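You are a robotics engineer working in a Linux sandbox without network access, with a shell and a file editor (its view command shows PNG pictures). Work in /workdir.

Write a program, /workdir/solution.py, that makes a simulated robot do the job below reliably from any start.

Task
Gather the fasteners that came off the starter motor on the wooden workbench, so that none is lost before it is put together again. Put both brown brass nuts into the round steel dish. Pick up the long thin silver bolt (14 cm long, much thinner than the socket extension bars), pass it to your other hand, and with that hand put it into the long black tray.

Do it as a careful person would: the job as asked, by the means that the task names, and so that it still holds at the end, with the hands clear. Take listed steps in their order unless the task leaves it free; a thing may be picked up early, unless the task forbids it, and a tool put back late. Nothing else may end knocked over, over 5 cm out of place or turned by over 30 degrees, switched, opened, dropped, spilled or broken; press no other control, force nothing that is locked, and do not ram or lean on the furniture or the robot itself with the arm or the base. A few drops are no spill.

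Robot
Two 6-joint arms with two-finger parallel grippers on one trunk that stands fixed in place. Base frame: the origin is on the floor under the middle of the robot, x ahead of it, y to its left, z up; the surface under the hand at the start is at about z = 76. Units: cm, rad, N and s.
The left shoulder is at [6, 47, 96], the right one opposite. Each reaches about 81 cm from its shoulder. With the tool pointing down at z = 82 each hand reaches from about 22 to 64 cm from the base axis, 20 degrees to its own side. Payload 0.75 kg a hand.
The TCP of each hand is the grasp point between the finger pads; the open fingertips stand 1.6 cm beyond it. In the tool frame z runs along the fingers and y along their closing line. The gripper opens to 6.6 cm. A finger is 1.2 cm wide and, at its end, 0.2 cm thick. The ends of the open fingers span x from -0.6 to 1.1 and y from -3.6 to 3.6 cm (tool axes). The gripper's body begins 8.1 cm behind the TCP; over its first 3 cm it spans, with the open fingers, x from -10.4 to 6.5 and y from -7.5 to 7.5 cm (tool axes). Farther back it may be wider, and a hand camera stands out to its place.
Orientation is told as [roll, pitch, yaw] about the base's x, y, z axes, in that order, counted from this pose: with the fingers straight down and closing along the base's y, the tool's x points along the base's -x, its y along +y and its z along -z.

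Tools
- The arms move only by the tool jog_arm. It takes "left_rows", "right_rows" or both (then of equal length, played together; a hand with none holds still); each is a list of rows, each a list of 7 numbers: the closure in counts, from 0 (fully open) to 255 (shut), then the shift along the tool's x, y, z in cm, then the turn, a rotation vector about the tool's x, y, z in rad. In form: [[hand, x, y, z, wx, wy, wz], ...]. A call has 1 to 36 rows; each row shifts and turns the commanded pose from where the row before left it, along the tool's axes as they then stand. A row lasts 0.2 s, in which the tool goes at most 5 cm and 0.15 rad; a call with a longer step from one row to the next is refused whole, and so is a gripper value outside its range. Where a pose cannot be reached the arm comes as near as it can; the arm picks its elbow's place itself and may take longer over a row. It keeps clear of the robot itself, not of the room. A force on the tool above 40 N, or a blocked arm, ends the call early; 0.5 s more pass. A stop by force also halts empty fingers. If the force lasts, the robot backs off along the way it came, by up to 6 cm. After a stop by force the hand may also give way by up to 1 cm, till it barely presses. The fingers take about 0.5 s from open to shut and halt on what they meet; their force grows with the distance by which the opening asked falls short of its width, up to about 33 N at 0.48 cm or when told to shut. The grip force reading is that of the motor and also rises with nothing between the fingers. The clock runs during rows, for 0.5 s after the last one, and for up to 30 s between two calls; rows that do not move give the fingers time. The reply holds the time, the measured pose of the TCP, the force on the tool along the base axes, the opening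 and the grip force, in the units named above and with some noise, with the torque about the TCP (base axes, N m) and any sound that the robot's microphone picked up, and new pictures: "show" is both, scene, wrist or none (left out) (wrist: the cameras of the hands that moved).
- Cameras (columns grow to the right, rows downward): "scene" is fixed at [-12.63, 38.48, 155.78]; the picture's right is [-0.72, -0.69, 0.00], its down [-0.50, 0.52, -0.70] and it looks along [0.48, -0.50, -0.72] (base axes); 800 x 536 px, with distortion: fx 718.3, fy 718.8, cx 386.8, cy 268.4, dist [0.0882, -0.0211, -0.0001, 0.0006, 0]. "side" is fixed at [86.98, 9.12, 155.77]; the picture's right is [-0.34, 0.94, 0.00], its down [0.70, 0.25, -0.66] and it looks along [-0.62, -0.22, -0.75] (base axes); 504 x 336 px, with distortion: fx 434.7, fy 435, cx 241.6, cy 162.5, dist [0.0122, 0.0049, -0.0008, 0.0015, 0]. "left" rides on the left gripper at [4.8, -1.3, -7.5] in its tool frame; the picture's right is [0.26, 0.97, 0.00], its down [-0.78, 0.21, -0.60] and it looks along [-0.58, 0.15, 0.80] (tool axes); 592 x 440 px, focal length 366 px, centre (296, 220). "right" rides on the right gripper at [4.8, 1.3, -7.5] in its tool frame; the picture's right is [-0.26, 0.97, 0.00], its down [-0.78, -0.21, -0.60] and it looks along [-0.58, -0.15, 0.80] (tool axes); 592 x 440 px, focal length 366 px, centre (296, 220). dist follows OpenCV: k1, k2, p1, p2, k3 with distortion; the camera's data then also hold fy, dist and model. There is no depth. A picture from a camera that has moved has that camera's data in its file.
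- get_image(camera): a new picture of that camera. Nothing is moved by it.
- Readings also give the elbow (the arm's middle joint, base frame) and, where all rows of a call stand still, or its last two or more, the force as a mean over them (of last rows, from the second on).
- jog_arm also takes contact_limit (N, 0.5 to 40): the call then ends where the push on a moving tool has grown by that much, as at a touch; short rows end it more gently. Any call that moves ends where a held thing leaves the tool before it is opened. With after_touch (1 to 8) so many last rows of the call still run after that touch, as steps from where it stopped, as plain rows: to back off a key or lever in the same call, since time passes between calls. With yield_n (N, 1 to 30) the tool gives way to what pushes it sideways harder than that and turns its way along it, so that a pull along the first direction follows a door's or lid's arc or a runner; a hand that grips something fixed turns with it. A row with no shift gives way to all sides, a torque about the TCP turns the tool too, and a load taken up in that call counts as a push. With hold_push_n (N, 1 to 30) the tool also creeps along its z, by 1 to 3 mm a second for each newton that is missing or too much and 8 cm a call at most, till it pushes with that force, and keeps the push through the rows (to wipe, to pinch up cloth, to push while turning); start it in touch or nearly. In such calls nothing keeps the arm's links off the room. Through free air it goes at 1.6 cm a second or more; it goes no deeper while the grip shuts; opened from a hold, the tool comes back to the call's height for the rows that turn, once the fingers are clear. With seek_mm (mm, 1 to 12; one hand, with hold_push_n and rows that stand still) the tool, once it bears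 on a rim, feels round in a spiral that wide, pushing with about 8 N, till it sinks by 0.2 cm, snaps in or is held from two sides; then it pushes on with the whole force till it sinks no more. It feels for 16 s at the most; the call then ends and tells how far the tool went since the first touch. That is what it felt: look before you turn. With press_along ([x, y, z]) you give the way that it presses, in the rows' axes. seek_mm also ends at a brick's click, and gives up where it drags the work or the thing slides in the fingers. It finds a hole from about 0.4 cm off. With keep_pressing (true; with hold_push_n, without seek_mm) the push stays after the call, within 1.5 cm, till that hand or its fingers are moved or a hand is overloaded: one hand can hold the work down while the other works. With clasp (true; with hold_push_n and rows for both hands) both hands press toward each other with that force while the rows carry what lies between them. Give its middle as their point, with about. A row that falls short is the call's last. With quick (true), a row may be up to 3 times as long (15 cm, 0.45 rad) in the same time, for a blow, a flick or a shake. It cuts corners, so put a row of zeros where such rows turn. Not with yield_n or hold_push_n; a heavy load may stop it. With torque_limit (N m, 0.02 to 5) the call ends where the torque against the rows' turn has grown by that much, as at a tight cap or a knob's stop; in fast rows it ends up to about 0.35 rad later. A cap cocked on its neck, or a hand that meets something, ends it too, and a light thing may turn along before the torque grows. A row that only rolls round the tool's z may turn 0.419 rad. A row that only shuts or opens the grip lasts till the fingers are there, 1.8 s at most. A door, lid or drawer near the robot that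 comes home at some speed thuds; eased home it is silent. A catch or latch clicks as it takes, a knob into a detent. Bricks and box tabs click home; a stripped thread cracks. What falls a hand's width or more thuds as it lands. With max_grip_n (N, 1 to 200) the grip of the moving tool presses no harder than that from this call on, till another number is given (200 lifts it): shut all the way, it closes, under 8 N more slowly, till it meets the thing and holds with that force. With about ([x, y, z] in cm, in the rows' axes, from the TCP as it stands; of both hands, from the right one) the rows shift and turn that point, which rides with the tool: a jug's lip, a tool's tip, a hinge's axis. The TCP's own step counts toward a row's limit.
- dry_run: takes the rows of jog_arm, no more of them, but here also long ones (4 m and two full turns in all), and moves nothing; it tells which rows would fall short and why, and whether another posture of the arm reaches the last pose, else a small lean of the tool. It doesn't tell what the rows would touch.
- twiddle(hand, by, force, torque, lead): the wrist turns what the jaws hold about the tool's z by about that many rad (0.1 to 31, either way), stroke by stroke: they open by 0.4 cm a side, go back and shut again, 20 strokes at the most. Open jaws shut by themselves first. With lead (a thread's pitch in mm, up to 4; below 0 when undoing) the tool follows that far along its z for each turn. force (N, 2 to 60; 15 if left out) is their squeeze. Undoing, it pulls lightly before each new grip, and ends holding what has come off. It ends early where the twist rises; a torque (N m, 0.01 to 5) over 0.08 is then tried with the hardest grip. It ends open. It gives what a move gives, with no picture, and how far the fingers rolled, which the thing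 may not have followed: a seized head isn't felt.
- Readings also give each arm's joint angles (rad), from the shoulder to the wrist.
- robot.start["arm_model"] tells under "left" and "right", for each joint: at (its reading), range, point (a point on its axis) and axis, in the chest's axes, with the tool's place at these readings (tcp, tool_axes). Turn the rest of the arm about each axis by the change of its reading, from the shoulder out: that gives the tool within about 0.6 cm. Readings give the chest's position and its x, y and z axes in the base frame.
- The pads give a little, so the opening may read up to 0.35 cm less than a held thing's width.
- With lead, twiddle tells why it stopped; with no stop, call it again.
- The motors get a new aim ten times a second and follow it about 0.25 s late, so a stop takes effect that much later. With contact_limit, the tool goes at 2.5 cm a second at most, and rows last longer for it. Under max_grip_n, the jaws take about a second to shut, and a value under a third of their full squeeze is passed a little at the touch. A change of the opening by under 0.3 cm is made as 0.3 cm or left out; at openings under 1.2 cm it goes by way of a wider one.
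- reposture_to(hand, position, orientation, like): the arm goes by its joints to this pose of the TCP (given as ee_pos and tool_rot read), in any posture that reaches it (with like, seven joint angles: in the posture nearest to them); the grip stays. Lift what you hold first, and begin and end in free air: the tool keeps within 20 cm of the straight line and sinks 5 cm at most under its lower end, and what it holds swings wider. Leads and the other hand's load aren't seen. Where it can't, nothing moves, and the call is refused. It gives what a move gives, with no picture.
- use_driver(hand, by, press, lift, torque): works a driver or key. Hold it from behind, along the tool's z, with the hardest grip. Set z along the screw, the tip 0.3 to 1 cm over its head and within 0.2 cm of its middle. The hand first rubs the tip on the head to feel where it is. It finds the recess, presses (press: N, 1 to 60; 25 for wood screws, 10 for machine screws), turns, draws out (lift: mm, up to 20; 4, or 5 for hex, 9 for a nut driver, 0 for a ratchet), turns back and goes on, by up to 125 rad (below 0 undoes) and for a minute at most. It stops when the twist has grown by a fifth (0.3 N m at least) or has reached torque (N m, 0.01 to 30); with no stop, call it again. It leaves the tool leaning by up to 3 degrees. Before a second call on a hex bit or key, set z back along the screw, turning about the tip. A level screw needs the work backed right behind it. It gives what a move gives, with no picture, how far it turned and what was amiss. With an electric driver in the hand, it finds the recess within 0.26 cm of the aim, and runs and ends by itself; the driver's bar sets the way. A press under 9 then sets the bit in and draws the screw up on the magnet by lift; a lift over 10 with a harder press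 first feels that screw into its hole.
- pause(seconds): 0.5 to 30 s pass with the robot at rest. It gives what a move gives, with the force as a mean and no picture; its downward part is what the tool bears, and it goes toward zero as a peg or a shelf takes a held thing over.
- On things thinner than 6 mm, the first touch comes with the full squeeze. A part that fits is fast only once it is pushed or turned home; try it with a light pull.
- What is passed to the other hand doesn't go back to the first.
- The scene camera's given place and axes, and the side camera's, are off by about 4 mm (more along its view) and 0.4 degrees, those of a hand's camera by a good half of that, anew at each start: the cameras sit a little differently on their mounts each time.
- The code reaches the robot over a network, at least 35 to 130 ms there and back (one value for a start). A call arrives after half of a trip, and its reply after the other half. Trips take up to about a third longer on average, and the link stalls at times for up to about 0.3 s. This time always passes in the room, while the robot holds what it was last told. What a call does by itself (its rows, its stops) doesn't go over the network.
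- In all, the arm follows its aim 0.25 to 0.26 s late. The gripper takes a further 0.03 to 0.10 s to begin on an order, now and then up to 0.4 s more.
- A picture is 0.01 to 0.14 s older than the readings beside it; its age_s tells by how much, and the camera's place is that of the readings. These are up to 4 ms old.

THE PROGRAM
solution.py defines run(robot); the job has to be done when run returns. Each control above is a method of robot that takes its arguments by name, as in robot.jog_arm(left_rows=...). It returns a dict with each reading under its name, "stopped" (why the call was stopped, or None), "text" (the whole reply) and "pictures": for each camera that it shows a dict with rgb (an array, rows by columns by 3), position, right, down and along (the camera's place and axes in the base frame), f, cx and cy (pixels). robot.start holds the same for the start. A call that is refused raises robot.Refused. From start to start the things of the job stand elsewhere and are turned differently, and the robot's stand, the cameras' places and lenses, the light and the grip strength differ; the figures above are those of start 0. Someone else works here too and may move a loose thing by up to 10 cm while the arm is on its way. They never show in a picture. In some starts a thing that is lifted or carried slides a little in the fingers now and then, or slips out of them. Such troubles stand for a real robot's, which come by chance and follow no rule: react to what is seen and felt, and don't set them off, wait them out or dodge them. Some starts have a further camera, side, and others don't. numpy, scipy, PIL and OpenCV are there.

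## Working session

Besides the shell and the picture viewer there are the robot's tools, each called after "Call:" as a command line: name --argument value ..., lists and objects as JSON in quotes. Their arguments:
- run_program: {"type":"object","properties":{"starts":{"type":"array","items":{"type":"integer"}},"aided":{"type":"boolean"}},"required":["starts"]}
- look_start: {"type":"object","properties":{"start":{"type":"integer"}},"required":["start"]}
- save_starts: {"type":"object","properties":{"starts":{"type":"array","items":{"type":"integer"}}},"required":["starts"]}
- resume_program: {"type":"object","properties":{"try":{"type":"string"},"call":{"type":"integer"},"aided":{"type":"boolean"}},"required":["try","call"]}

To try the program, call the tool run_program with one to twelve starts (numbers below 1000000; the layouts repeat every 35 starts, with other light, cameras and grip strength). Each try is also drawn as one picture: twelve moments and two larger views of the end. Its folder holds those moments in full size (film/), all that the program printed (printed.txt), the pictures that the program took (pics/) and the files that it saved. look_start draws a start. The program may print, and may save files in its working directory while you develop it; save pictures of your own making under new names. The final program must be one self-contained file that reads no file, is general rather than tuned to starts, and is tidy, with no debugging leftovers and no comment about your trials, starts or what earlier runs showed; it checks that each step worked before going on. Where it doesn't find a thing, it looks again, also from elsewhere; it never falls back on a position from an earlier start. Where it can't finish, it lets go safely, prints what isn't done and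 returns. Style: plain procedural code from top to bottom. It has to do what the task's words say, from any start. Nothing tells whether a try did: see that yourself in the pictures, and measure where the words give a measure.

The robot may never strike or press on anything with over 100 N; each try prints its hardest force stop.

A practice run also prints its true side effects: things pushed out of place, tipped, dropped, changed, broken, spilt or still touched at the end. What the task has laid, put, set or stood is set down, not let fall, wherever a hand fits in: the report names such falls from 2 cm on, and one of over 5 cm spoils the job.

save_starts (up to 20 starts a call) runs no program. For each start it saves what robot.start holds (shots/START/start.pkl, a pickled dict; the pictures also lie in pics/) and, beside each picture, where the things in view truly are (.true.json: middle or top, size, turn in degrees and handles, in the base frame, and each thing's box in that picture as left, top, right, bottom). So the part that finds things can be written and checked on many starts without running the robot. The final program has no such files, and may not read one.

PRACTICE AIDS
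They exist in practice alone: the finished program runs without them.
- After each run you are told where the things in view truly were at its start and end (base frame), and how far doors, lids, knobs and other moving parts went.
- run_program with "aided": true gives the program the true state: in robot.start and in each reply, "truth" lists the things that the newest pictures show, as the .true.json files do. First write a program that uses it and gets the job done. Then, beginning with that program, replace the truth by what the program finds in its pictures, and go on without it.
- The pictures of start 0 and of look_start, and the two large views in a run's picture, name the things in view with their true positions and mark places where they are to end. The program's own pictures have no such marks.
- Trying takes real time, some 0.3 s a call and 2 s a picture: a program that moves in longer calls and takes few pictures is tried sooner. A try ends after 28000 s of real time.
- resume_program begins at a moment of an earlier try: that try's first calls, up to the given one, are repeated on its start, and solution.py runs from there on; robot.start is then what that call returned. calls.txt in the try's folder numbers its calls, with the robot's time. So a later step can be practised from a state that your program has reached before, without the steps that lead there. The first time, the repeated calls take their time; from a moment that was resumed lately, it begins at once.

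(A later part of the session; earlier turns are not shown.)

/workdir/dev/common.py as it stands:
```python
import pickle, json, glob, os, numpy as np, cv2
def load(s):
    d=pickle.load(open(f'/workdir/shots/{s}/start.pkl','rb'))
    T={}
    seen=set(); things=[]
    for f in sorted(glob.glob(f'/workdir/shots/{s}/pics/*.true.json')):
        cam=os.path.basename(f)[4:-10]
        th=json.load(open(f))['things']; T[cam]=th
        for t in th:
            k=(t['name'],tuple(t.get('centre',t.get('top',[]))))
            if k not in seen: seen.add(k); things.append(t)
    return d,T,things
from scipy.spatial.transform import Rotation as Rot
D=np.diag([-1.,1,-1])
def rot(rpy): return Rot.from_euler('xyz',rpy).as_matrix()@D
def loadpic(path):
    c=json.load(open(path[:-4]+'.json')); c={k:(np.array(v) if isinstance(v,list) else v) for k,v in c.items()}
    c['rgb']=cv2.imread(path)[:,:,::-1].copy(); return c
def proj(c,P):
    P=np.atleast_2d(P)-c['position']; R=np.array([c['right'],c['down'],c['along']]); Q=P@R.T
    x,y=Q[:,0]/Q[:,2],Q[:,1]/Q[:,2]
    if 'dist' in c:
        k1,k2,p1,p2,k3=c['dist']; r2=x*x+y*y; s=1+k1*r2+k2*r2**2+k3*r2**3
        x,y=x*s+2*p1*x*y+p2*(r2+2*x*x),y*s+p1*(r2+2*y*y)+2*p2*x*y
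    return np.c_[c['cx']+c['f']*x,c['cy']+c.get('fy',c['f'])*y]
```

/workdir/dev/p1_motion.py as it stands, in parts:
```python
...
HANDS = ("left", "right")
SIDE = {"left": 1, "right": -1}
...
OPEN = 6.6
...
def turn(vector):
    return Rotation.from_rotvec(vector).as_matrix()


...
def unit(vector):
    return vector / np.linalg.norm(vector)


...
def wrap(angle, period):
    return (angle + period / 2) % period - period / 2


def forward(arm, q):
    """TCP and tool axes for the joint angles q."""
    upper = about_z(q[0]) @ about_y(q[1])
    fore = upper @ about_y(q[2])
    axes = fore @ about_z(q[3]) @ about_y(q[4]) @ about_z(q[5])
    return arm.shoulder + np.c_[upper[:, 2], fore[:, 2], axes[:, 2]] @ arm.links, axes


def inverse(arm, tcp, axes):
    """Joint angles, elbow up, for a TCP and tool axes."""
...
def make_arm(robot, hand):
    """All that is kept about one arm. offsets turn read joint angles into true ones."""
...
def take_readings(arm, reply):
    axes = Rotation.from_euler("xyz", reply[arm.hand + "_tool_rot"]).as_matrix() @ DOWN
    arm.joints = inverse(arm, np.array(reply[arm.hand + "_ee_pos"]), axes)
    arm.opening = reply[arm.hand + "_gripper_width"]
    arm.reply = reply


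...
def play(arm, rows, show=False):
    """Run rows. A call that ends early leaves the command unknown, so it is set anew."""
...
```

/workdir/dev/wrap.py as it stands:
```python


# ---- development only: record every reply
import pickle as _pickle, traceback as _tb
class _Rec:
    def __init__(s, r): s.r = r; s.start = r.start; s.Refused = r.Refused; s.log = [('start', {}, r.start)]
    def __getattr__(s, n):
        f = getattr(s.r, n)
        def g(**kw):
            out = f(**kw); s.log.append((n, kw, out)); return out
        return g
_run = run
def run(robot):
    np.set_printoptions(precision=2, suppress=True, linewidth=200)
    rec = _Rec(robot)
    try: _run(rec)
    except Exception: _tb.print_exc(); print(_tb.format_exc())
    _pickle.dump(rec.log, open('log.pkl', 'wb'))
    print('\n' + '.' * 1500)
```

```bash
cd /workdir; sed -i "s|    print('\\\\n' + '.' \* 1500)||" dev/wrap.py; tail -4 dev/wrap.py; cat > dev/replay.py <<'E'
import sys,pickle; sys.path.insert(0,'/workdir/dev')
from p1_motion import *
np.set_printoptions(precision=0,suppress=True,linewidth=220)
log=pickle.load(open(sys.argv[1]+'/log.pkl','rb'))
rb=SimpleNamespace(start=log[0][2]); A={h:make_arm(rb,h) for h in HANDS}
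C={h:forward(A[h],A[h].joints) for h in HANDS}
for i,(n,kw,r) in enumerate(log[1:],1):
    h=kw.get('hand') or ('left' if 'left_rows' in kw else 'right'); a=A[h]; q0=a.joints; c0=inverse(a,*C[h])
    p,R=C[h]
    if n=='jog_arm':
        for row in kw[h+'_rows']: p=p+R@row[1:4]; R=R@turn(row[4:])
    else: p,R=forward(a,a.joints)
    C[h]=(p,R); take_readings(a,r); c=inverse(a,p,R)
    if int(sys.argv[2])<=i<int(sys.argv[3]): print(i,n[:3],h[0],'dcmd',(c-c0)*1000,'dq',(a.joints-q0)*1000,'lag',(c-a.joints)*1000,'Fz',r[h+'_wrist_force'][2])
E
python3 dev/replay.py runs/007_start24 19 56 | sed 's/\. */ /g; s/  */ /g'
```

```text
    try: _run(rec)
    except Exception: _tb.print_exc(); print(_tb.format_exc())
    _pickle.dump(rec.log, open('log.pkl', 'wb'))

19 jog r dcmd [0 0 0 0 0 0 ] dq [-5 -1 1 1 1 1 ] lag [ 18 -7 -1 -15 9 22 ] Fz 4 4
20 jog l dcmd [ -255 410 -262 0 -124 -1390 ] dq [ -251 374 -251 -0 -125 -1379 ] lag [ -5 9 -5 2 0 -11 ] Fz -0 3
21 jog l dcmd [ -5 -24 -5 2 0 -11 ] dq [ -5 1 -14 1 6 -15 ] lag [ -5 -16 4 4 -6 -6 ] Fz -4 8
22 jog l dcmd [ 0 -4 9 2 -6 5 ] dq [ 0 -0 0 -1 -1 3 ] lag [ -5 -20 12 7 -11 -4 ] Fz 1 0
23 jog l dcmd [-0 -4 9 3 -5 2 ] dq [-0 -1 6 2 -6 0 ] lag [ -5 -22 15 8 -9 -2 ] Fz 1 0
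24 jog l dcmd [ 0 -2 2 1 1 2 ] dq [-0 1 10 7 -8 2 ] lag [ -4 -25 7 2 -0 -2 ] Fz -0 1
25 jog l dcmd [ 0 -3 -8 -6 9 0 ] dq [-1 -0 -1 -4 12 0 ] lag [ -3 -28 1 1 -3 -2 ] Fz -7 3
26 jog l dcmd [ 1 -3 -7 -2 -3 -0 ] dq [-0 -0 -4 -3 -2 -2 ] lag [ -2 -30 -2 2 -4 -1 ] Fz -4 0
27 jog l dcmd [ 1 -3 -14 1 10 1 ] dq [ 1 -2 -10 1 5 0 ] lag [ -1 -31 -7 2 2 -0 ] Fz -5 0
28 jog l dcmd [ 1 -1 -4 0 6 1 ] dq [-1 -1 -4 2 -1 0 ] lag [ 1 -31 -7 -1 8 1 ] Fz -7 7
29 jog l dcmd [ 2 0 -0 -2 6 1 ] dq [ 1 -1 -6 -2 11 2 ] lag [ 2 -29 -1 -1 3 -0 ] Fz -6 3
30 jog l dcmd [ 1 2 6 -0 -5 -1 ] dq [ 0 1 -3 0 0 0 ] lag [ 3 -28 8 -1 -2 -1 ] Fz -0 1
31 jog l dcmd [ 1 1 9 -0 -5 -1 ] dq [ 0 -2 6 -1 -5 -6 ] lag [ 4 -26 11 -1 -3 3 ] Fz 0 2
32 jog l dcmd [ 1 40 3 1 -1 5 ] dq [-0 1 9 0 -2 1 ] lag [ 5 14 5 -0 -2 6 ] Fz 5 3
33 jog l dcmd [ 1 2 -6 0 1 3 ] dq [ 0 5 2 -0 0 -2 ] lag [ 6 10 -2 0 -0 11 ] Fz 0 3
34 jog l dcmd [ -2 5 -24 0 12 2 ] dq [ 1 12 -33 0 20 10 ] lag [ 3 3 6 0 -8 3 ] Fz -2 4
35 jog l dcmd [ -3 -24 9 0 -8 -8 ] dq [-1 -0 2 -1 -7 -8 ] lag [ 1 -21 13 1 -9 2 ] Fz 0 2
36 jog l dcmd [-2 -9 6 1 -1 -0 ] dq [-3 0 5 -0 -2 -1 ] lag [ 1 -30 14 2 -8 3 ] Fz -0 2
37 jog l dcmd [ 1 -9 2 1 1 0 ] dq [ 0 -5 7 0 -2 0 ] lag [ 2 -34 9 3 -5 3 ] Fz -2 7
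38 jog l dcmd [ 0 -4 -6 1 3 -0 ] dq [-0 -4 1 4 -0 1 ] lag [ 2 -34 2 0 -2 2 ] Fz -5 0
39 jog l dcmd [ 1 0 -7 -3 3 -1 ] dq [-1 -1 0 2 -0 -1 ] lag [ 3 -32 -5 -4 2 2 ] Fz -7 7
40 jog l dcmd [ 1 1 -7 -4 4 0 ] dq [ 0 0 -7 -1 6 1 ] lag [ 4 -31 -4 -7 0 2 ] Fz -7 4
41 jog l dcmd [17 51 1 -3 -9 16 ] dq [18 14 -5 -9 -7 12 ] lag [ 4 6 3 -1 -2 6 ] Fz -0 9
42 jog l dcmd [ -1 -24 7 6 -2 4 ] dq [0 0 2 1 1 8 ] lag [ 3 -18 8 4 -5 2 ] Fz -1 6
43 jog l dcmd [-1 -6 5 5 -3 -4 ] dq [ 1 1 2 7 -4 1 ] lag [ 1 -25 10 3 -5 -4 ] Fz 1 2
44 jog l dcmd [-2 -7 2 -1 0 -5 ] dq [-0 -1 3 1 -1 -5 ] lag [ -1 -31 9 1 -4 -4 ] Fz -1 4
45 jog l dcmd [-2 -6 -1 -2 1 -0 ] dq [-0 -1 -0 -1 2 -2 ] lag [ -3 -36 9 -1 -4 -3 ] Fz -4 2
46 jog l dcmd [-2 -5 -0 -1 -1 2 ] dq [-1 -2 -0 0 1 -1 ] lag [ -4 -38 9 -2 -6 -0 ] Fz -6 5
47 jog l dcmd [-1 -2 -0 -1 -2 2 ] dq [-1 -5 0 -1 0 1 ] lag [ -4 -36 8 -2 -8 1 ] Fz -5 2
48 jog l dcmd [-14 -5 11 0 -6 -12 ] dq [-14 -8 12 -1 -9 -3 ] lag [ -4 -32 7 -1 -5 -8 ] Fz -1 2
49 jog l dcmd [ 0 48 -1 1 3 -9 ] dq [ -1 6 -1 -0 1 -14 ] lag [-3 9 7 1 -4 -3 ] Fz 1 9
50 jog l dcmd [ 1 -24 0 2 1 5 ] dq [-1 0 2 3 2 -0 ] lag [ -1 -15 5 -0 -5 2 ] Fz -3 5
51 jog l dcmd [ 2 -3 -2 -1 -1 5 ] dq [-0 1 -2 0 -0 8 ] lag [ 1 -19 5 -2 -5 -1 ] Fz 0 0
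52 jog l dcmd [ 2 -4 0 -1 -0 -3 ] dq [-0 -2 2 0 -3 -3 ] lag [ 3 -21 3 -3 -2 -1 ] Fz 0 0
53 jog l dcmd [ 2 -2 -2 -1 3 0 ] dq [ 0 0 -1 0 0 0 ] lag [ 5 -24 1 -4 0 -0 ] Fz -3 6
54 jog l dcmd [ 2 -2 -1 -1 2 0 ] dq [ 4 -1 1 -7 3 -0 ] lag [ 2 -25 -1 1 -1 0 ] Fz -5 1
55 rep l dcmd [-2 25 1 -1 1 -0 ] dq [ 1 4 2 -3 -1 2 ] lag [-1 -4 -2 3 1 -2 ] Fz 4 5
```

```bash
cd /workdir
cat > dev/p2_vision.py <<'E'


# ---------------------------------------------------------------- pictures

def make_view(picture, arm=None):
    """A picture with its camera, and each pixel's colour measured against the bench's:
    grey is 0 on the bench and 1 on steel or black, brown rises on brass, light is log brightness."""
    rgb = picture["rgb"].astype(np.float32)
    lens = np.array([[picture["f"], 0, picture["cx"]],
                     [0, picture.get("fy", picture["f"]), picture["cy"]], [0, 0, 1.0]])
    if "dist" in picture:
        rgb = cv2.undistort(rgb, lens, np.array(picture["dist"], float))
    view = SimpleNamespace(lens=lens, arm=arm, origin=np.array(picture["position"]),
                           axes=np.array([picture["right"], picture["down"], picture["along"]]),
                           valid=np.zeros(rgb.shape[:2], np.float32))
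    view.valid[2:-2, 2:-2] = 1
    logs = np.log(cv2.GaussianBlur(rgb, (0, 0), 0.6) + 3)
    yellow = (logs[..., 0] + logs[..., 1]) / 2 - logs[..., 2]
    wood = (yellow > 0.17) & (logs[..., 1] > 3.7) & (np.abs(logs[..., 0] - logs[..., 1]) < 0.22)
    if wood.mean() > 0.08 or arm is None or arm.bench_colour is None:
        bench = np.median(logs[wood] if wood.any() else logs.reshape(-1, 3), axis=0)
    else:
        bench = arm.bench_colour
    view.grey = 1 - yellow / max((bench[0] + bench[1]) / 2 - bench[2], 0.15)
    view.brown = (logs[..., 0] - logs[..., 1]) - (bench[0] - bench[1])
    view.light = logs.mean(axis=2) - bench.mean()
    if arm is not None:
        arm.bench_colour, view.joints, view.opening = bench, arm.joints, arm.opening
        place_view(view)
        hide_fingers(view)
    return view


def place_view(view):
    arm = view.arm
    tcp, axes = forward(arm, view.joints + arm.offsets)
    view.origin, view.axes = tcp + axes @ arm.camera_place, arm.camera_axes @ axes.T


def finger_edges(opening, side):
    """Corners of a finger's pad in tool axes: the root and the end of its back and front edges."""
    y = side * opening / 2
    return np.array([[2.7, y, -4.2], [1.07, y, 1.45], [0.07, y, 1.45], [-1.3, y, -4.6]])


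def in_hand_camera(view, points, shift=0.0):
    """Pixels of points that are given in tool axes."""
    rays = (points - view.arm.camera_place - shift) @ view.arm.camera_axes.T @ view.lens.T
    return rays[..., :2] / rays[..., 2:]


def hide_fingers(view):
    covered = np.zeros(view.valid.shape, np.uint8)
    for side in (1, -1):
        _, back, front, root = in_hand_camera(view, finger_edges(view.opening, side))
        slope = 0.45 if side == SIDE[view.arm.hand] else -0.02
        corners = [back, front, front + 900 * unit(root - front), back + [side * 900, 900],
                   back + [side * 900, 900 * slope]]
        cv2.fillPoly(covered, [np.round(corners).astype(np.int32)], 1)
    view.valid[cv2.dilate(covered, np.ones((9, 9))) > 0] = 0


def look(arm):
    play(arm, np.zeros((2, 6)), show=True)
    return make_view(arm.reply["pictures"][arm.hand], arm)


def project(view, points):
    rays = (points - view.origin) @ view.axes.T @ view.lens.T
    return np.where(rays[..., 2:] > 1, rays[..., :2] / np.maximum(rays[..., 2:], 1), -1e3)


def ray(view, pixel):
    return np.linalg.solve(view.lens, [pixel[0], pixel[1], 1]) @ view.axes


def on_plane(view, pixel, z):
    direction = ray(view, pixel)
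    return view.origin + direction * (z - view.origin[2]) / direction[2]


def sample(image, pixels):
    return ndimage.map_coordinates(image, [pixels[..., 1], pixels[..., 0]], order=1)


def sees(view, points):
    return sample(view.valid, project(view, np.atleast_2d(points))) > 0.99


def from_above(view, images, z, area, step):
    """The images as they lie on the level z; rows run along x and columns along y. The first one
    returned tells where the view shows that level, near enough and steeply enough to be of use."""
    xs, ys = np.arange(area[0], area[1], step), np.arange(area[2], area[3], step)
    corner = np.array([xs[0], ys[0], z]) - view.origin
    mapping = view.lens @ view.axes @ np.c_[[0, step, 0], [step, 0, 0], corner]
    tops = [cv2.warpPerspective(np.float32(image), mapping, (len(ys), len(xs)),
                                flags=cv2.INTER_LINEAR | cv2.WARP_INVERSE_MAP)
            for image in [view.valid, *images]]
    dx, dy = xs[:, None] - view.origin[0], ys - view.origin[1]
    ahead = dx * view.axes[2, 0] + dy * view.axes[2, 1] + corner[2] * view.axes[2, 2] > 1
    tops[0] = np.float32((tops[0] > 0.99) & ahead & (np.hypot(dx, dy) < -2.4 * corner[2]))
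    return tops


def cell_point(area, step, row, column, z):
    return np.array([area[0] + row * step, area[2] + column * step, z])


def around(point, reach):
    return point[0] - reach, point[0] + reach, point[1] - reach, point[1] + reach


def climb(score, start, steps):
    """Compass search for a maximum of score, with one set of step sizes after another."""
    best = np.array(start, float)
    for level_index, sizes in enumerate(steps):
        value = score(best, level_index)
        for _ in range(12):
            trials = [best + sign * move_by for move_by in np.diag(sizes) if move_by.any()
                      for sign in (1, -1)]
            values = [score(trial, level_index) for trial in trials]
            if max(values) <= value:
                break
            best, value = trials[int(np.argmax(values))], max(values)
    return best


def fit_camera_mount(arm, views):
    """Shift the hand camera on its mount until the fingers' edges lie where the views show them."""
    ends = np.array([finger_edges(OPEN, side) for side in (1, -1)])
    ends[:, 0, 1] += [0.15, -1.0] if arm.hand == "left" else [1.0, -0.15]
    shares = np.linspace(0.1, 0.9, 12)[:, None]
    dark = np.min([np.clip(view.grey, 0, 1) * (view.light < -0.4) for view in views], axis=0)

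    def contrast(shift, width):
        total = 0.0
        for side, corners in zip((1, -1), in_hand_camera(views[0], ends, shift)):
            for a, b in ((corners[1], corners[0]), (corners[2], corners[1]), (corners[3], corners[2])):
                if np.linalg.norm(b - a) > 150:
                    a, b = (a, a + 150 * unit(b - a)) if a[1] < b[1] else (b + 150 * unit(a - b), b)
                inward = side * unit(np.array([a[1] - b[1], b[0] - a[0]]))
                across = np.linspace(0.2, 1, 5)[:, None, None] * width * inward
                line = a + shares * (b - a)
                total += np.mean(sample(dark, line + across) - sample(dark, line - across))
        return total - 0.3 * (shift @ shift)

    widths = (24, 10, 4, 2)
    arm.camera_place = arm.camera_place + climb(
        lambda shift, i: contrast(shift, widths[i]), np.zeros(3),
        [np.full(3, size) for size in (0.12, 0.06, 0.03, 0.015)])
E
cat > dev/dv.py <<'E'
import sys,pickle; sys.path.insert(0,'/workdir/dev')
from common import load
for f in('p1_motion','p2_vision','p3_job'):
    try: exec(compile(open(f'/workdir/dev/{f}.py').read(),f,'exec'))
    except FileNotFoundError: pass
np.set_printoptions(precision=2,suppress=True,linewidth=220)
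def loadrun(run):
    log=pickle.load(open(f'/workdir/runs/{run}/log.pkl','rb'))
    rb=SimpleNamespace(start=log[0][2]); A={h:make_arm(rb,h) for h in HANDS}; V=[]
    for i,(n,kw,r) in enumerate(log[1:],1):
        for h,p in r.get('pictures',{}).items():
            if h in A: take_readings(A[h],r); v=make_view(p,A[h]); v.rgb=p['rgb']; v.call=i; V.append(v)
    return log,A,V
def truth(s):
    d,T,th=load(s%35); g=lambda n:[t for t in th if t['name']==n]
    tr=g('black tray') or [dict(top=[41.2,-41.4,76.4],yaw=-177.)]
    return SimpleNamespace(nuts=[np.array(t['centre']) for t in g('terminal nut')],nutyaw=[t['yaw'] for t in g('terminal nut')],bolt=np.array(g('5 mm through bolt')[0]['centre']),dish=np.array(g('steel parts dish')[0]['centre']),tray=np.array(tr[0]['top']),trayyaw=tr[0]['yaw'])
def grid(ims,n,path='/workdir/dev/a.png',scale=1):
    ims=[cv2.resize(i,None,fx=scale,fy=scale,interpolation=cv2.INTER_AREA) if scale!=1 else i for i in ims]
    ims=ims+[np.zeros_like(ims[0])]*(-len(ims)%n)
    cv2.imwrite(path,np.vstack([np.hstack(ims[i:i+n]) for i in range(0,len(ims),n)]))
def u8(a,lo,hi): return cv2.cvtColor(np.uint8(np.clip((a-lo)/(hi-lo),0,1)*255),cv2.COLOR_GRAY2BGR)
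E
cat > dev/t1.py <<'E'
exec(open('/workdir/dev/dv.py').read())
log,A,V=loadrun('007_start47')
for h in HANDS:
    c=A[h].camera_place.copy(); fit_camera_mount(A[h],[v for v in V if v.arm.hand==h]); print(A[h].camera_place-c)
log,A2,V=loadrun('007_start47')
ims=[]
for v in V:
    v.arm=A[v.arm.hand]; v.valid[2:-2,2:-2]=1; hide_fingers(v)
    im=v.rgb[:,:,::-1].copy(); cs,_=cv2.findContours(np.uint8(v.valid),cv2.RETR_LIST,cv2.CHAIN_APPROX_NONE); cv2.drawContours(im,cs,-1,(0,0,255),1); ims.append(im)
ims+=[u8(V[1].grey,-0.5,1.5),u8(V[1].brown,-0.15,0.3),u8(V[4].grey,-0.5,1.5)]
grid(ims,3,scale=0.8)
E
python3 dev/t1.py
```

```text
[ 0.22  0.   -0.24]
[ 0.29 -0.34  0.06]
```

View /workdir/dev/a.png

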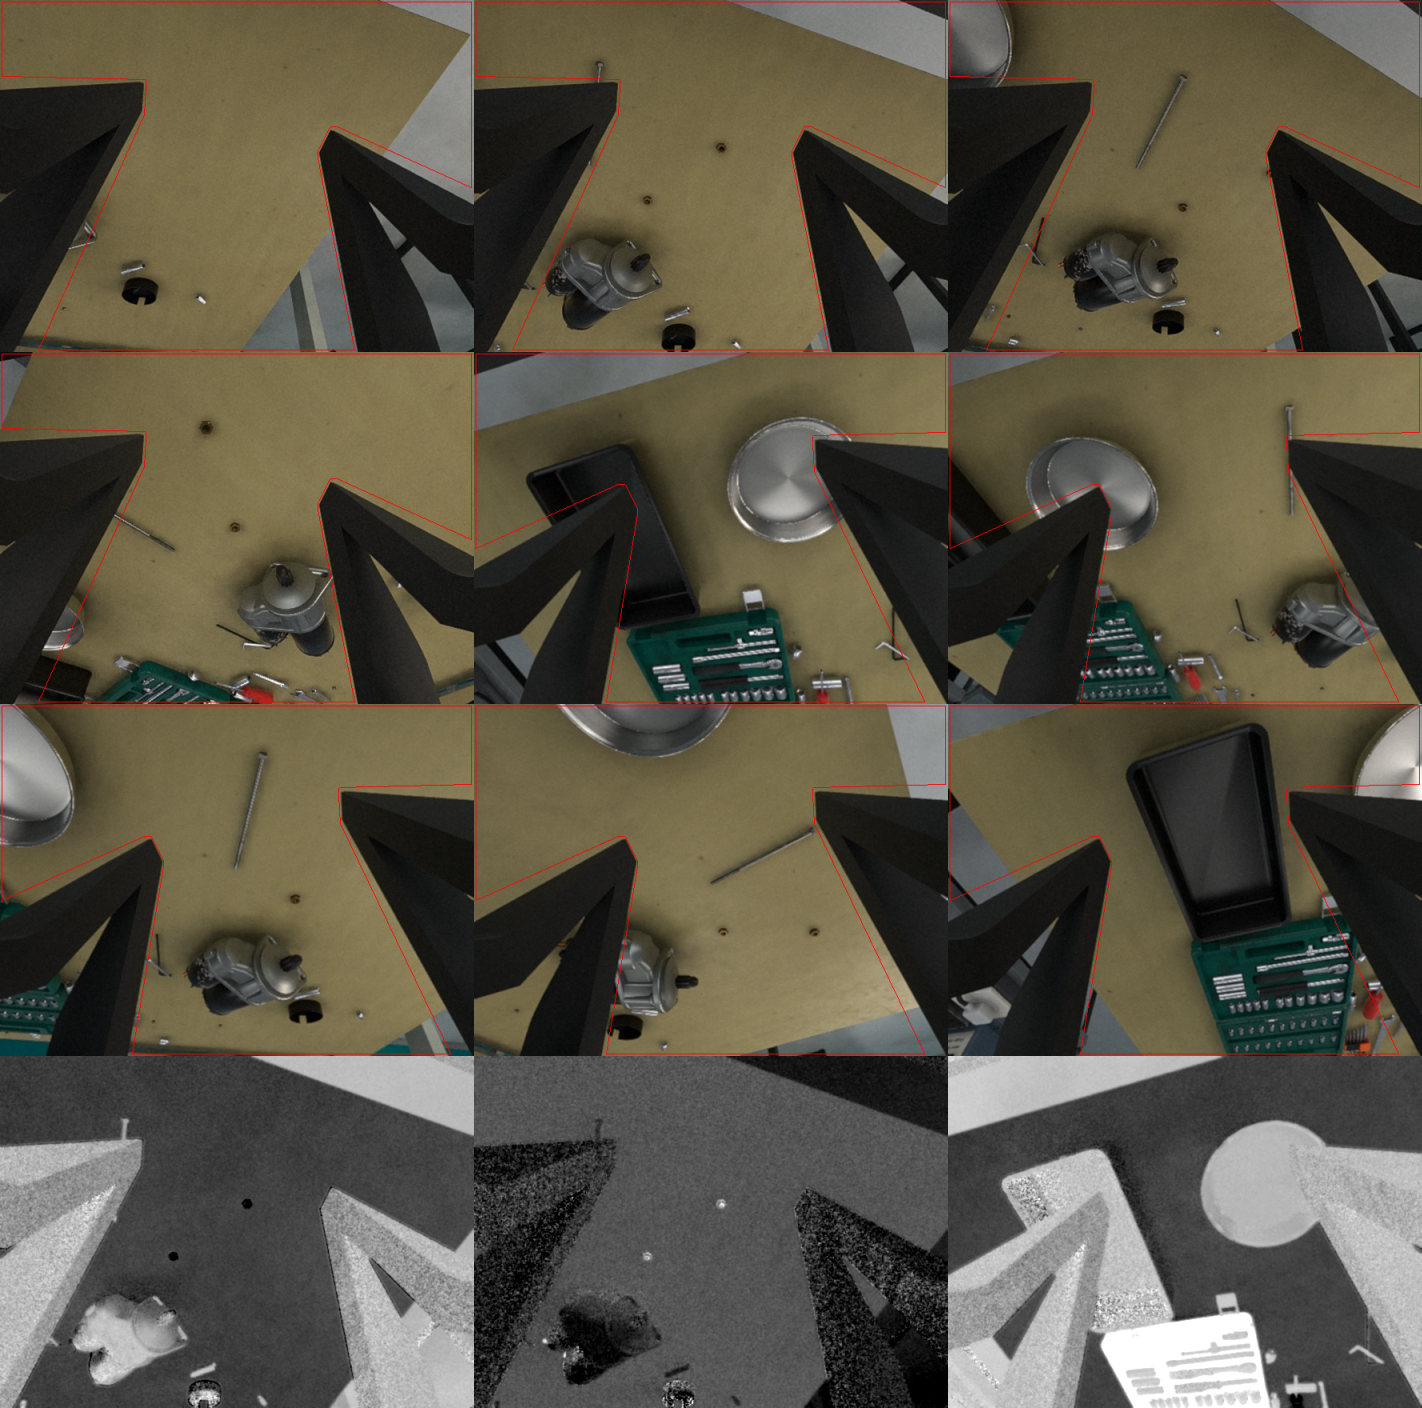

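```bash
cd /workdir && ls -la . dev runs && cat dev/p1_motion.py
```

```text
.:
total 44
drwxr-xr-x  7 agent agent 4096 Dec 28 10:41 .
drwxr-xr-x 22 root  root  4096 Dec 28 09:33 ..
drwxr-xr-x  2 agent agent 4096 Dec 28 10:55 dev
drwxr-xr-x  2 agent agent 4096 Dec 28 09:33 pics
drwxr-xr-x 11 agent agent 4096 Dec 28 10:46 runs
drwxr-xr-x 77 agent agent 4096 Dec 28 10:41 shots
-rw-r--r--  1 agent agent 9908 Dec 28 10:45 solution.py
drwxr-xr-x  3 agent agent 4096 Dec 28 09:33 start0

dev:
total 14888
drwxr-xr-x 2 agent agent    4096 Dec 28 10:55 .
drwxr-xr-x 7 agent agent    4096 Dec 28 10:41 ..
-rw-r--r-- 1 agent agent 2861676 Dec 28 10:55 a.png
-rw-r--r-- 1 agent agent  355316 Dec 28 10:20 a_left.png
-rw-r--r-- 1 agent agent  515685 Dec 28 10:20 a_right.png
-rw-r--r-- 1 agent agent  485587 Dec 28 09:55 b.png
-rw-r--r-- 1 agent agent    1179 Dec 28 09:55 common.py
-rw-r--r-- 1 agent agent    2380 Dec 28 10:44 cover.py
-rw-r--r-- 1 agent agent    1486 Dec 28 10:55 dv.py
-rw-r--r-- 1 agent agent    2226 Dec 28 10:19 fit_err.py
-rw-r--r-- 1 agent agent    2078 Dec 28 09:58 kin.py
-rw-r--r-- 1 agent agent 2163452 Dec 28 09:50 m_left.png
-rw-r--r-- 1 agent agent 2947512 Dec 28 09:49 m_scene0.png
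-rw-r--r-- 1 agent agent 3056275 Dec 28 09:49 m_scene1.png
-rw-r--r-- 1 agent agent 2776183 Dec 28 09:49 m_scene2.png
-rw-r--r-- 1 agent agent    8019 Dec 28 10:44 p1_motion.py
-rw-r--r-- 1 agent agent    6749 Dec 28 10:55 p2_vision.py
-rw-r--r-- 1 agent agent     807 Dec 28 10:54 replay.py
-rw-r--r-- 1 agent agent    2040 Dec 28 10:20 sift.py
-rw-r--r-- 1 agent agent    3102 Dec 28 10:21 sift2.py
-rw-r--r-- 1 agent agent     580 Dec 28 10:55 t1.py
-rw-r--r-- 1 agent agent    1261 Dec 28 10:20 tips.py
-rw-r--r-- 1 agent agent     616 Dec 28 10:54 wrap.py

runs:
total 44
drwxr-xr-x 11 agent agent 4096 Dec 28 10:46 .
drwxr-xr-x  7 agent agent 4096 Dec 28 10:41 ..
drwxr-xr-x  4 agent agent 4096 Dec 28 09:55 003_start0
drwxr-xr-x  4 agent agent 4096 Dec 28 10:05 004_start14
drwxr-xr-x  4 agent agent 4096 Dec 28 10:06 004_start27
drwxr-xr-x  4 agent agent 4096 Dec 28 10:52 007_start11
drwxr-xr-x  4 agent agent 4096 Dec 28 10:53 007_start13
drwxr-xr-x  4 agent agent 4096 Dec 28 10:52 007_start15
drwxr-xr-x  4 agent agent 4096 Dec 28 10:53 007_start24
drwxr-xr-x  4 agent agent 4096 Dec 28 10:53 007_start47
drwxr-xr-x  4 agent agent 4096 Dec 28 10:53 007_start61
"""Put both brass nuts into the steel dish, then pass the long bolt from the left hand to the
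right and lay it into the black tray. Units: cm and rad, in the robot's base frame."""
from itertools import combinations, product
from types import SimpleNamespace

import cv2
import numpy as np
from scipy import ndimage
from scipy.optimize import least_squares
from scipy.spatial.transform import Rotation

HANDS = ("left", "right")
SIDE = {"left": 1, "right": -1}
UP = np.array([0.0, 0.0, 1.0])
DOWN = np.diag([-1.0, 1.0, -1.0])    # tool axes with the fingers straight down

# The things of the job.
BENCH = 76.0
AREA = (21.0, 66.0, -66.0, 46.0)     # x and y bounds of the part of the bench that is searched
NUT_Z = BENCH + 0.3
BOLT_Z, BOLT_LENGTH = BENCH + 0.3, 14.0
DISH_RADIUS, DISH_RIM, DISH_FLOOR = 7.4, BENCH + 4.2, BENCH + 1.4
TRAY_HALF, TRAY_RIM, TRAY_FLOOR = np.array([12.5, 6.5]), BENCH + 5.6, BENCH + 0.4

# The robot.
OPEN = 6.6
TIP = np.array([0.55, 0.0, 1.6])     # middle between the finger ends, in tool axes
REACH = 59.3                         # from shoulder to wrist, short of the stretched arm
JOINT_LOW = np.array([-3.0, -1.5, 0.3, -2.9, 0.3, -2.9])
JOINT_HIGH = np.array([3.0, 1.36, 2.7, 2.9, 2.1, 2.9])
SHOULDER_LAG = 0.012                 # the shoulder stays put until its command leads by this


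class Trouble(Exception):
    """A step didn't work; the job looks round and tries it again."""


# ---------------------------------------------------------------- geometry

def turn(vector):
    return Rotation.from_rotvec(vector).as_matrix()


def turn_between(a, b):
    """Rotation vector, in the axes a, that takes the axes a to the axes b."""
    return Rotation.from_matrix(a.T @ b).as_rotvec()


def about_z(angle):
    c, s = np.cos(angle), np.sin(angle)
    return np.array([[c, -s, 0], [s, c, 0], [0, 0, 1]])


def about_y(angle):
    c, s = np.cos(angle), np.sin(angle)
    return np.array([[c, 0, s], [0, 1, 0], [-s, 0, c]])


def tool_axes(yaw, pitch=0.0, roll=0.0):
    """Fingers down, then leaned forward by pitch and to the left by roll, then turned by yaw."""
    return about_z(yaw) @ turn([roll, 0, 0]) @ about_y(-pitch) @ DOWN


def unit(vector):
    return vector / np.linalg.norm(vector)


def heading(vector):
    return np.arctan2(vector[1], vector[0])


def level(angle):
    return np.array([np.cos(angle), np.sin(angle), 0.0])


def at_height(point, z):
    return np.array([point[0], point[1], z])


def gap(a, b):
    return np.hypot(a[0] - b[0], a[1] - b[1])


def wrap(angle, period):
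    return (angle + period / 2) % period - period / 2


def forward(arm, q):
    """TCP and tool axes for the joint angles q."""
    upper = about_z(q[0]) @ about_y(q[1])
    fore = upper @ about_y(q[2])
    axes = fore @ about_z(q[3]) @ about_y(q[4]) @ about_z(q[5])
    return arm.shoulder + np.c_[upper[:, 2], fore[:, 2], axes[:, 2]] @ arm.links, axes


def inverse(arm, tcp, axes):
    """Joint angles, elbow up, for a TCP and tool axes."""
    upper, fore, hand = arm.links
    wrist = tcp - hand * axes[:, 2] - arm.shoulder
    bend = np.arccos(np.clip((wrist @ wrist - upper**2 - fore**2) / (2 * upper * fore), -1, 1))
    lean = (np.arctan2(np.hypot(*wrist[:2]), wrist[2])
            - np.arctan2(fore * np.sin(bend), upper + fore * np.cos(bend)))
    rest = (about_z(heading(wrist)) @ about_y(lean + bend)).T @ axes
    return np.array([heading(wrist), lean, bend, np.arctan2(rest[1, 2], rest[0, 2]),
                     np.arccos(np.clip(rest[2, 2], -1, 1)), np.arctan2(rest[2, 1], -rest[2, 0])])


def stretch(arm, tip, axes):
    """Distance from the shoulder to the wrist with the finger ends at tip."""
    return np.linalg.norm(tip - axes @ TIP - arm.links[2] * axes[:, 2] - arm.shoulder)


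def reaches(arm, tip, axes, spare=0.0):
    if stretch(arm, tip, axes) > REACH - spare:
        return False
    q = inverse(arm, tip - axes @ TIP, axes)
    return bool(np.all(q > JOINT_LOW) and np.all(q < JOINT_HIGH))


# ---------------------------------------------------------------- moving the arms

def make_arm(robot, hand):
    """All that is kept about one arm. offsets turn read joint angles into true ones."""
    start = robot.start
    model = start["arm_model"][hand]
    chain = np.array([model["point"][1], model["point"][3], model["point"][5], model["tcp"]])
    arm = SimpleNamespace(robot=robot, hand=hand, shoulder=start["chest position"] + chain[0],
                          links=np.linalg.norm(np.diff(chain, axis=0), axis=1),
                          offsets=np.zeros(6), closure=0, bench_colour=None)
    take_readings(arm, start)
    arm.command = arm.joints
    tcp, axes = forward(arm, arm.joints)
    picture = start["pictures"][hand]
    arm.camera_place = (picture["position"] - tcp) @ axes
    arm.camera_axes = np.array([picture["right"], picture["down"], picture["along"]]) @ axes
    return arm


def take_readings(arm, reply):
    axes = Rotation.from_euler("xyz", reply[arm.hand + "_tool_rot"]).as_matrix() @ DOWN
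    arm.joints = inverse(arm, np.array(reply[arm.hand + "_ee_pos"]), axes)
    arm.opening = reply[arm.hand + "_gripper_width"]
    arm.reply = reply


def pose(arm):
    """Where the finger ends truly are, and the tool's true axes."""
    tcp, axes = forward(arm, arm.joints + arm.offsets)
    return tcp + axes @ TIP, axes


def play(arm, rows, show=False):
    """Run rows. A call that ends early leaves the command unknown, so it is set anew."""
    rows = [[int(arm.closure)] + [float(v) for v in row] for row in rows]
    while rows:
        part, rows = rows[:36], rows[36:]
        extra = {"show": "wrist"} if show and not rows else {}
        reply = arm.robot.jog_arm(**{arm.hand + "_rows": part}, **extra)
        take_readings(arm, reply)
        if reply["stopped"]:
            arm.command = arm.joints
            try:
                take_readings(arm, arm.robot.reposture_to(
                    hand=arm.hand, position=reply[arm.hand + "_ee_pos"],
                    orientation=reply[arm.hand + "_tool_rot"]))
            except arm.robot.Refused:
                pass
            raise Trouble(reply["stopped"])


def command(arm, goal, step):
    """Lead the command to the joint angles goal: the TCP in a straight line, starting and ending
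    gently, and the tool turning the way the joints allow."""
    begin = arm.command
    first, axes = forward(arm, begin)
    last, last_axes = forward(arm, goal)
    angle = max(np.abs(goal - begin).max(), np.linalg.norm(turn_between(axes, last_axes)))
    count = int(np.ceil(max(np.linalg.norm(last - first) / step, angle / 0.09, 1e-6)))
    shares = np.r_[0.5, np.ones(count - 1), 0.5] if count > 1 else np.ones(1)
    rows, tcp = [], first
    for share in np.cumsum(shares) / shares.sum():
        next_tcp = first + share * (last - first)
        next_axes = forward(arm, begin + share * (goal - begin))[1]
        rows.append(np.r_[(next_tcp - tcp) @ axes, turn_between(axes, next_axes)])
        tcp, axes = next_tcp, next_axes
    arm.command = goal
    play(arm, rows)


def move(arm, tip, axes, within=None, step=3.0):
    """Bring the finger ends to tip. The joints trail their command because of friction, so the
    command is given a lead; with within, it is corrected until they are that near."""
    if not reaches(arm, tip, axes, spare=-0.6):
        raise Trouble(f"the {arm.hand} hand can't reach {np.round(tip, 1)}")
    goal = inverse(arm, tip - axes @ TIP, axes) - arm.offsets
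    for _ in range(7 if within else 1):
        need, lead = goal - arm.joints, arm.command - arm.joints
        if np.abs(need).max() > 0.15:
            lead = np.zeros(6)
        if abs(need[1]) > 0.002 and lead[1] * np.sign(need[1]) < SHOULDER_LAG:
            lead[1] = SHOULDER_LAG * np.sign(need[1])
        command(arm, goal + lead, step)
        if within and np.linalg.norm(pose(arm)[0] - tip) < within:
            break


def set_opening(arm, opening):
    arm.closure = round(255 * (1 - opening / OPEN))
    play(arm, np.zeros((3, 6)))
```

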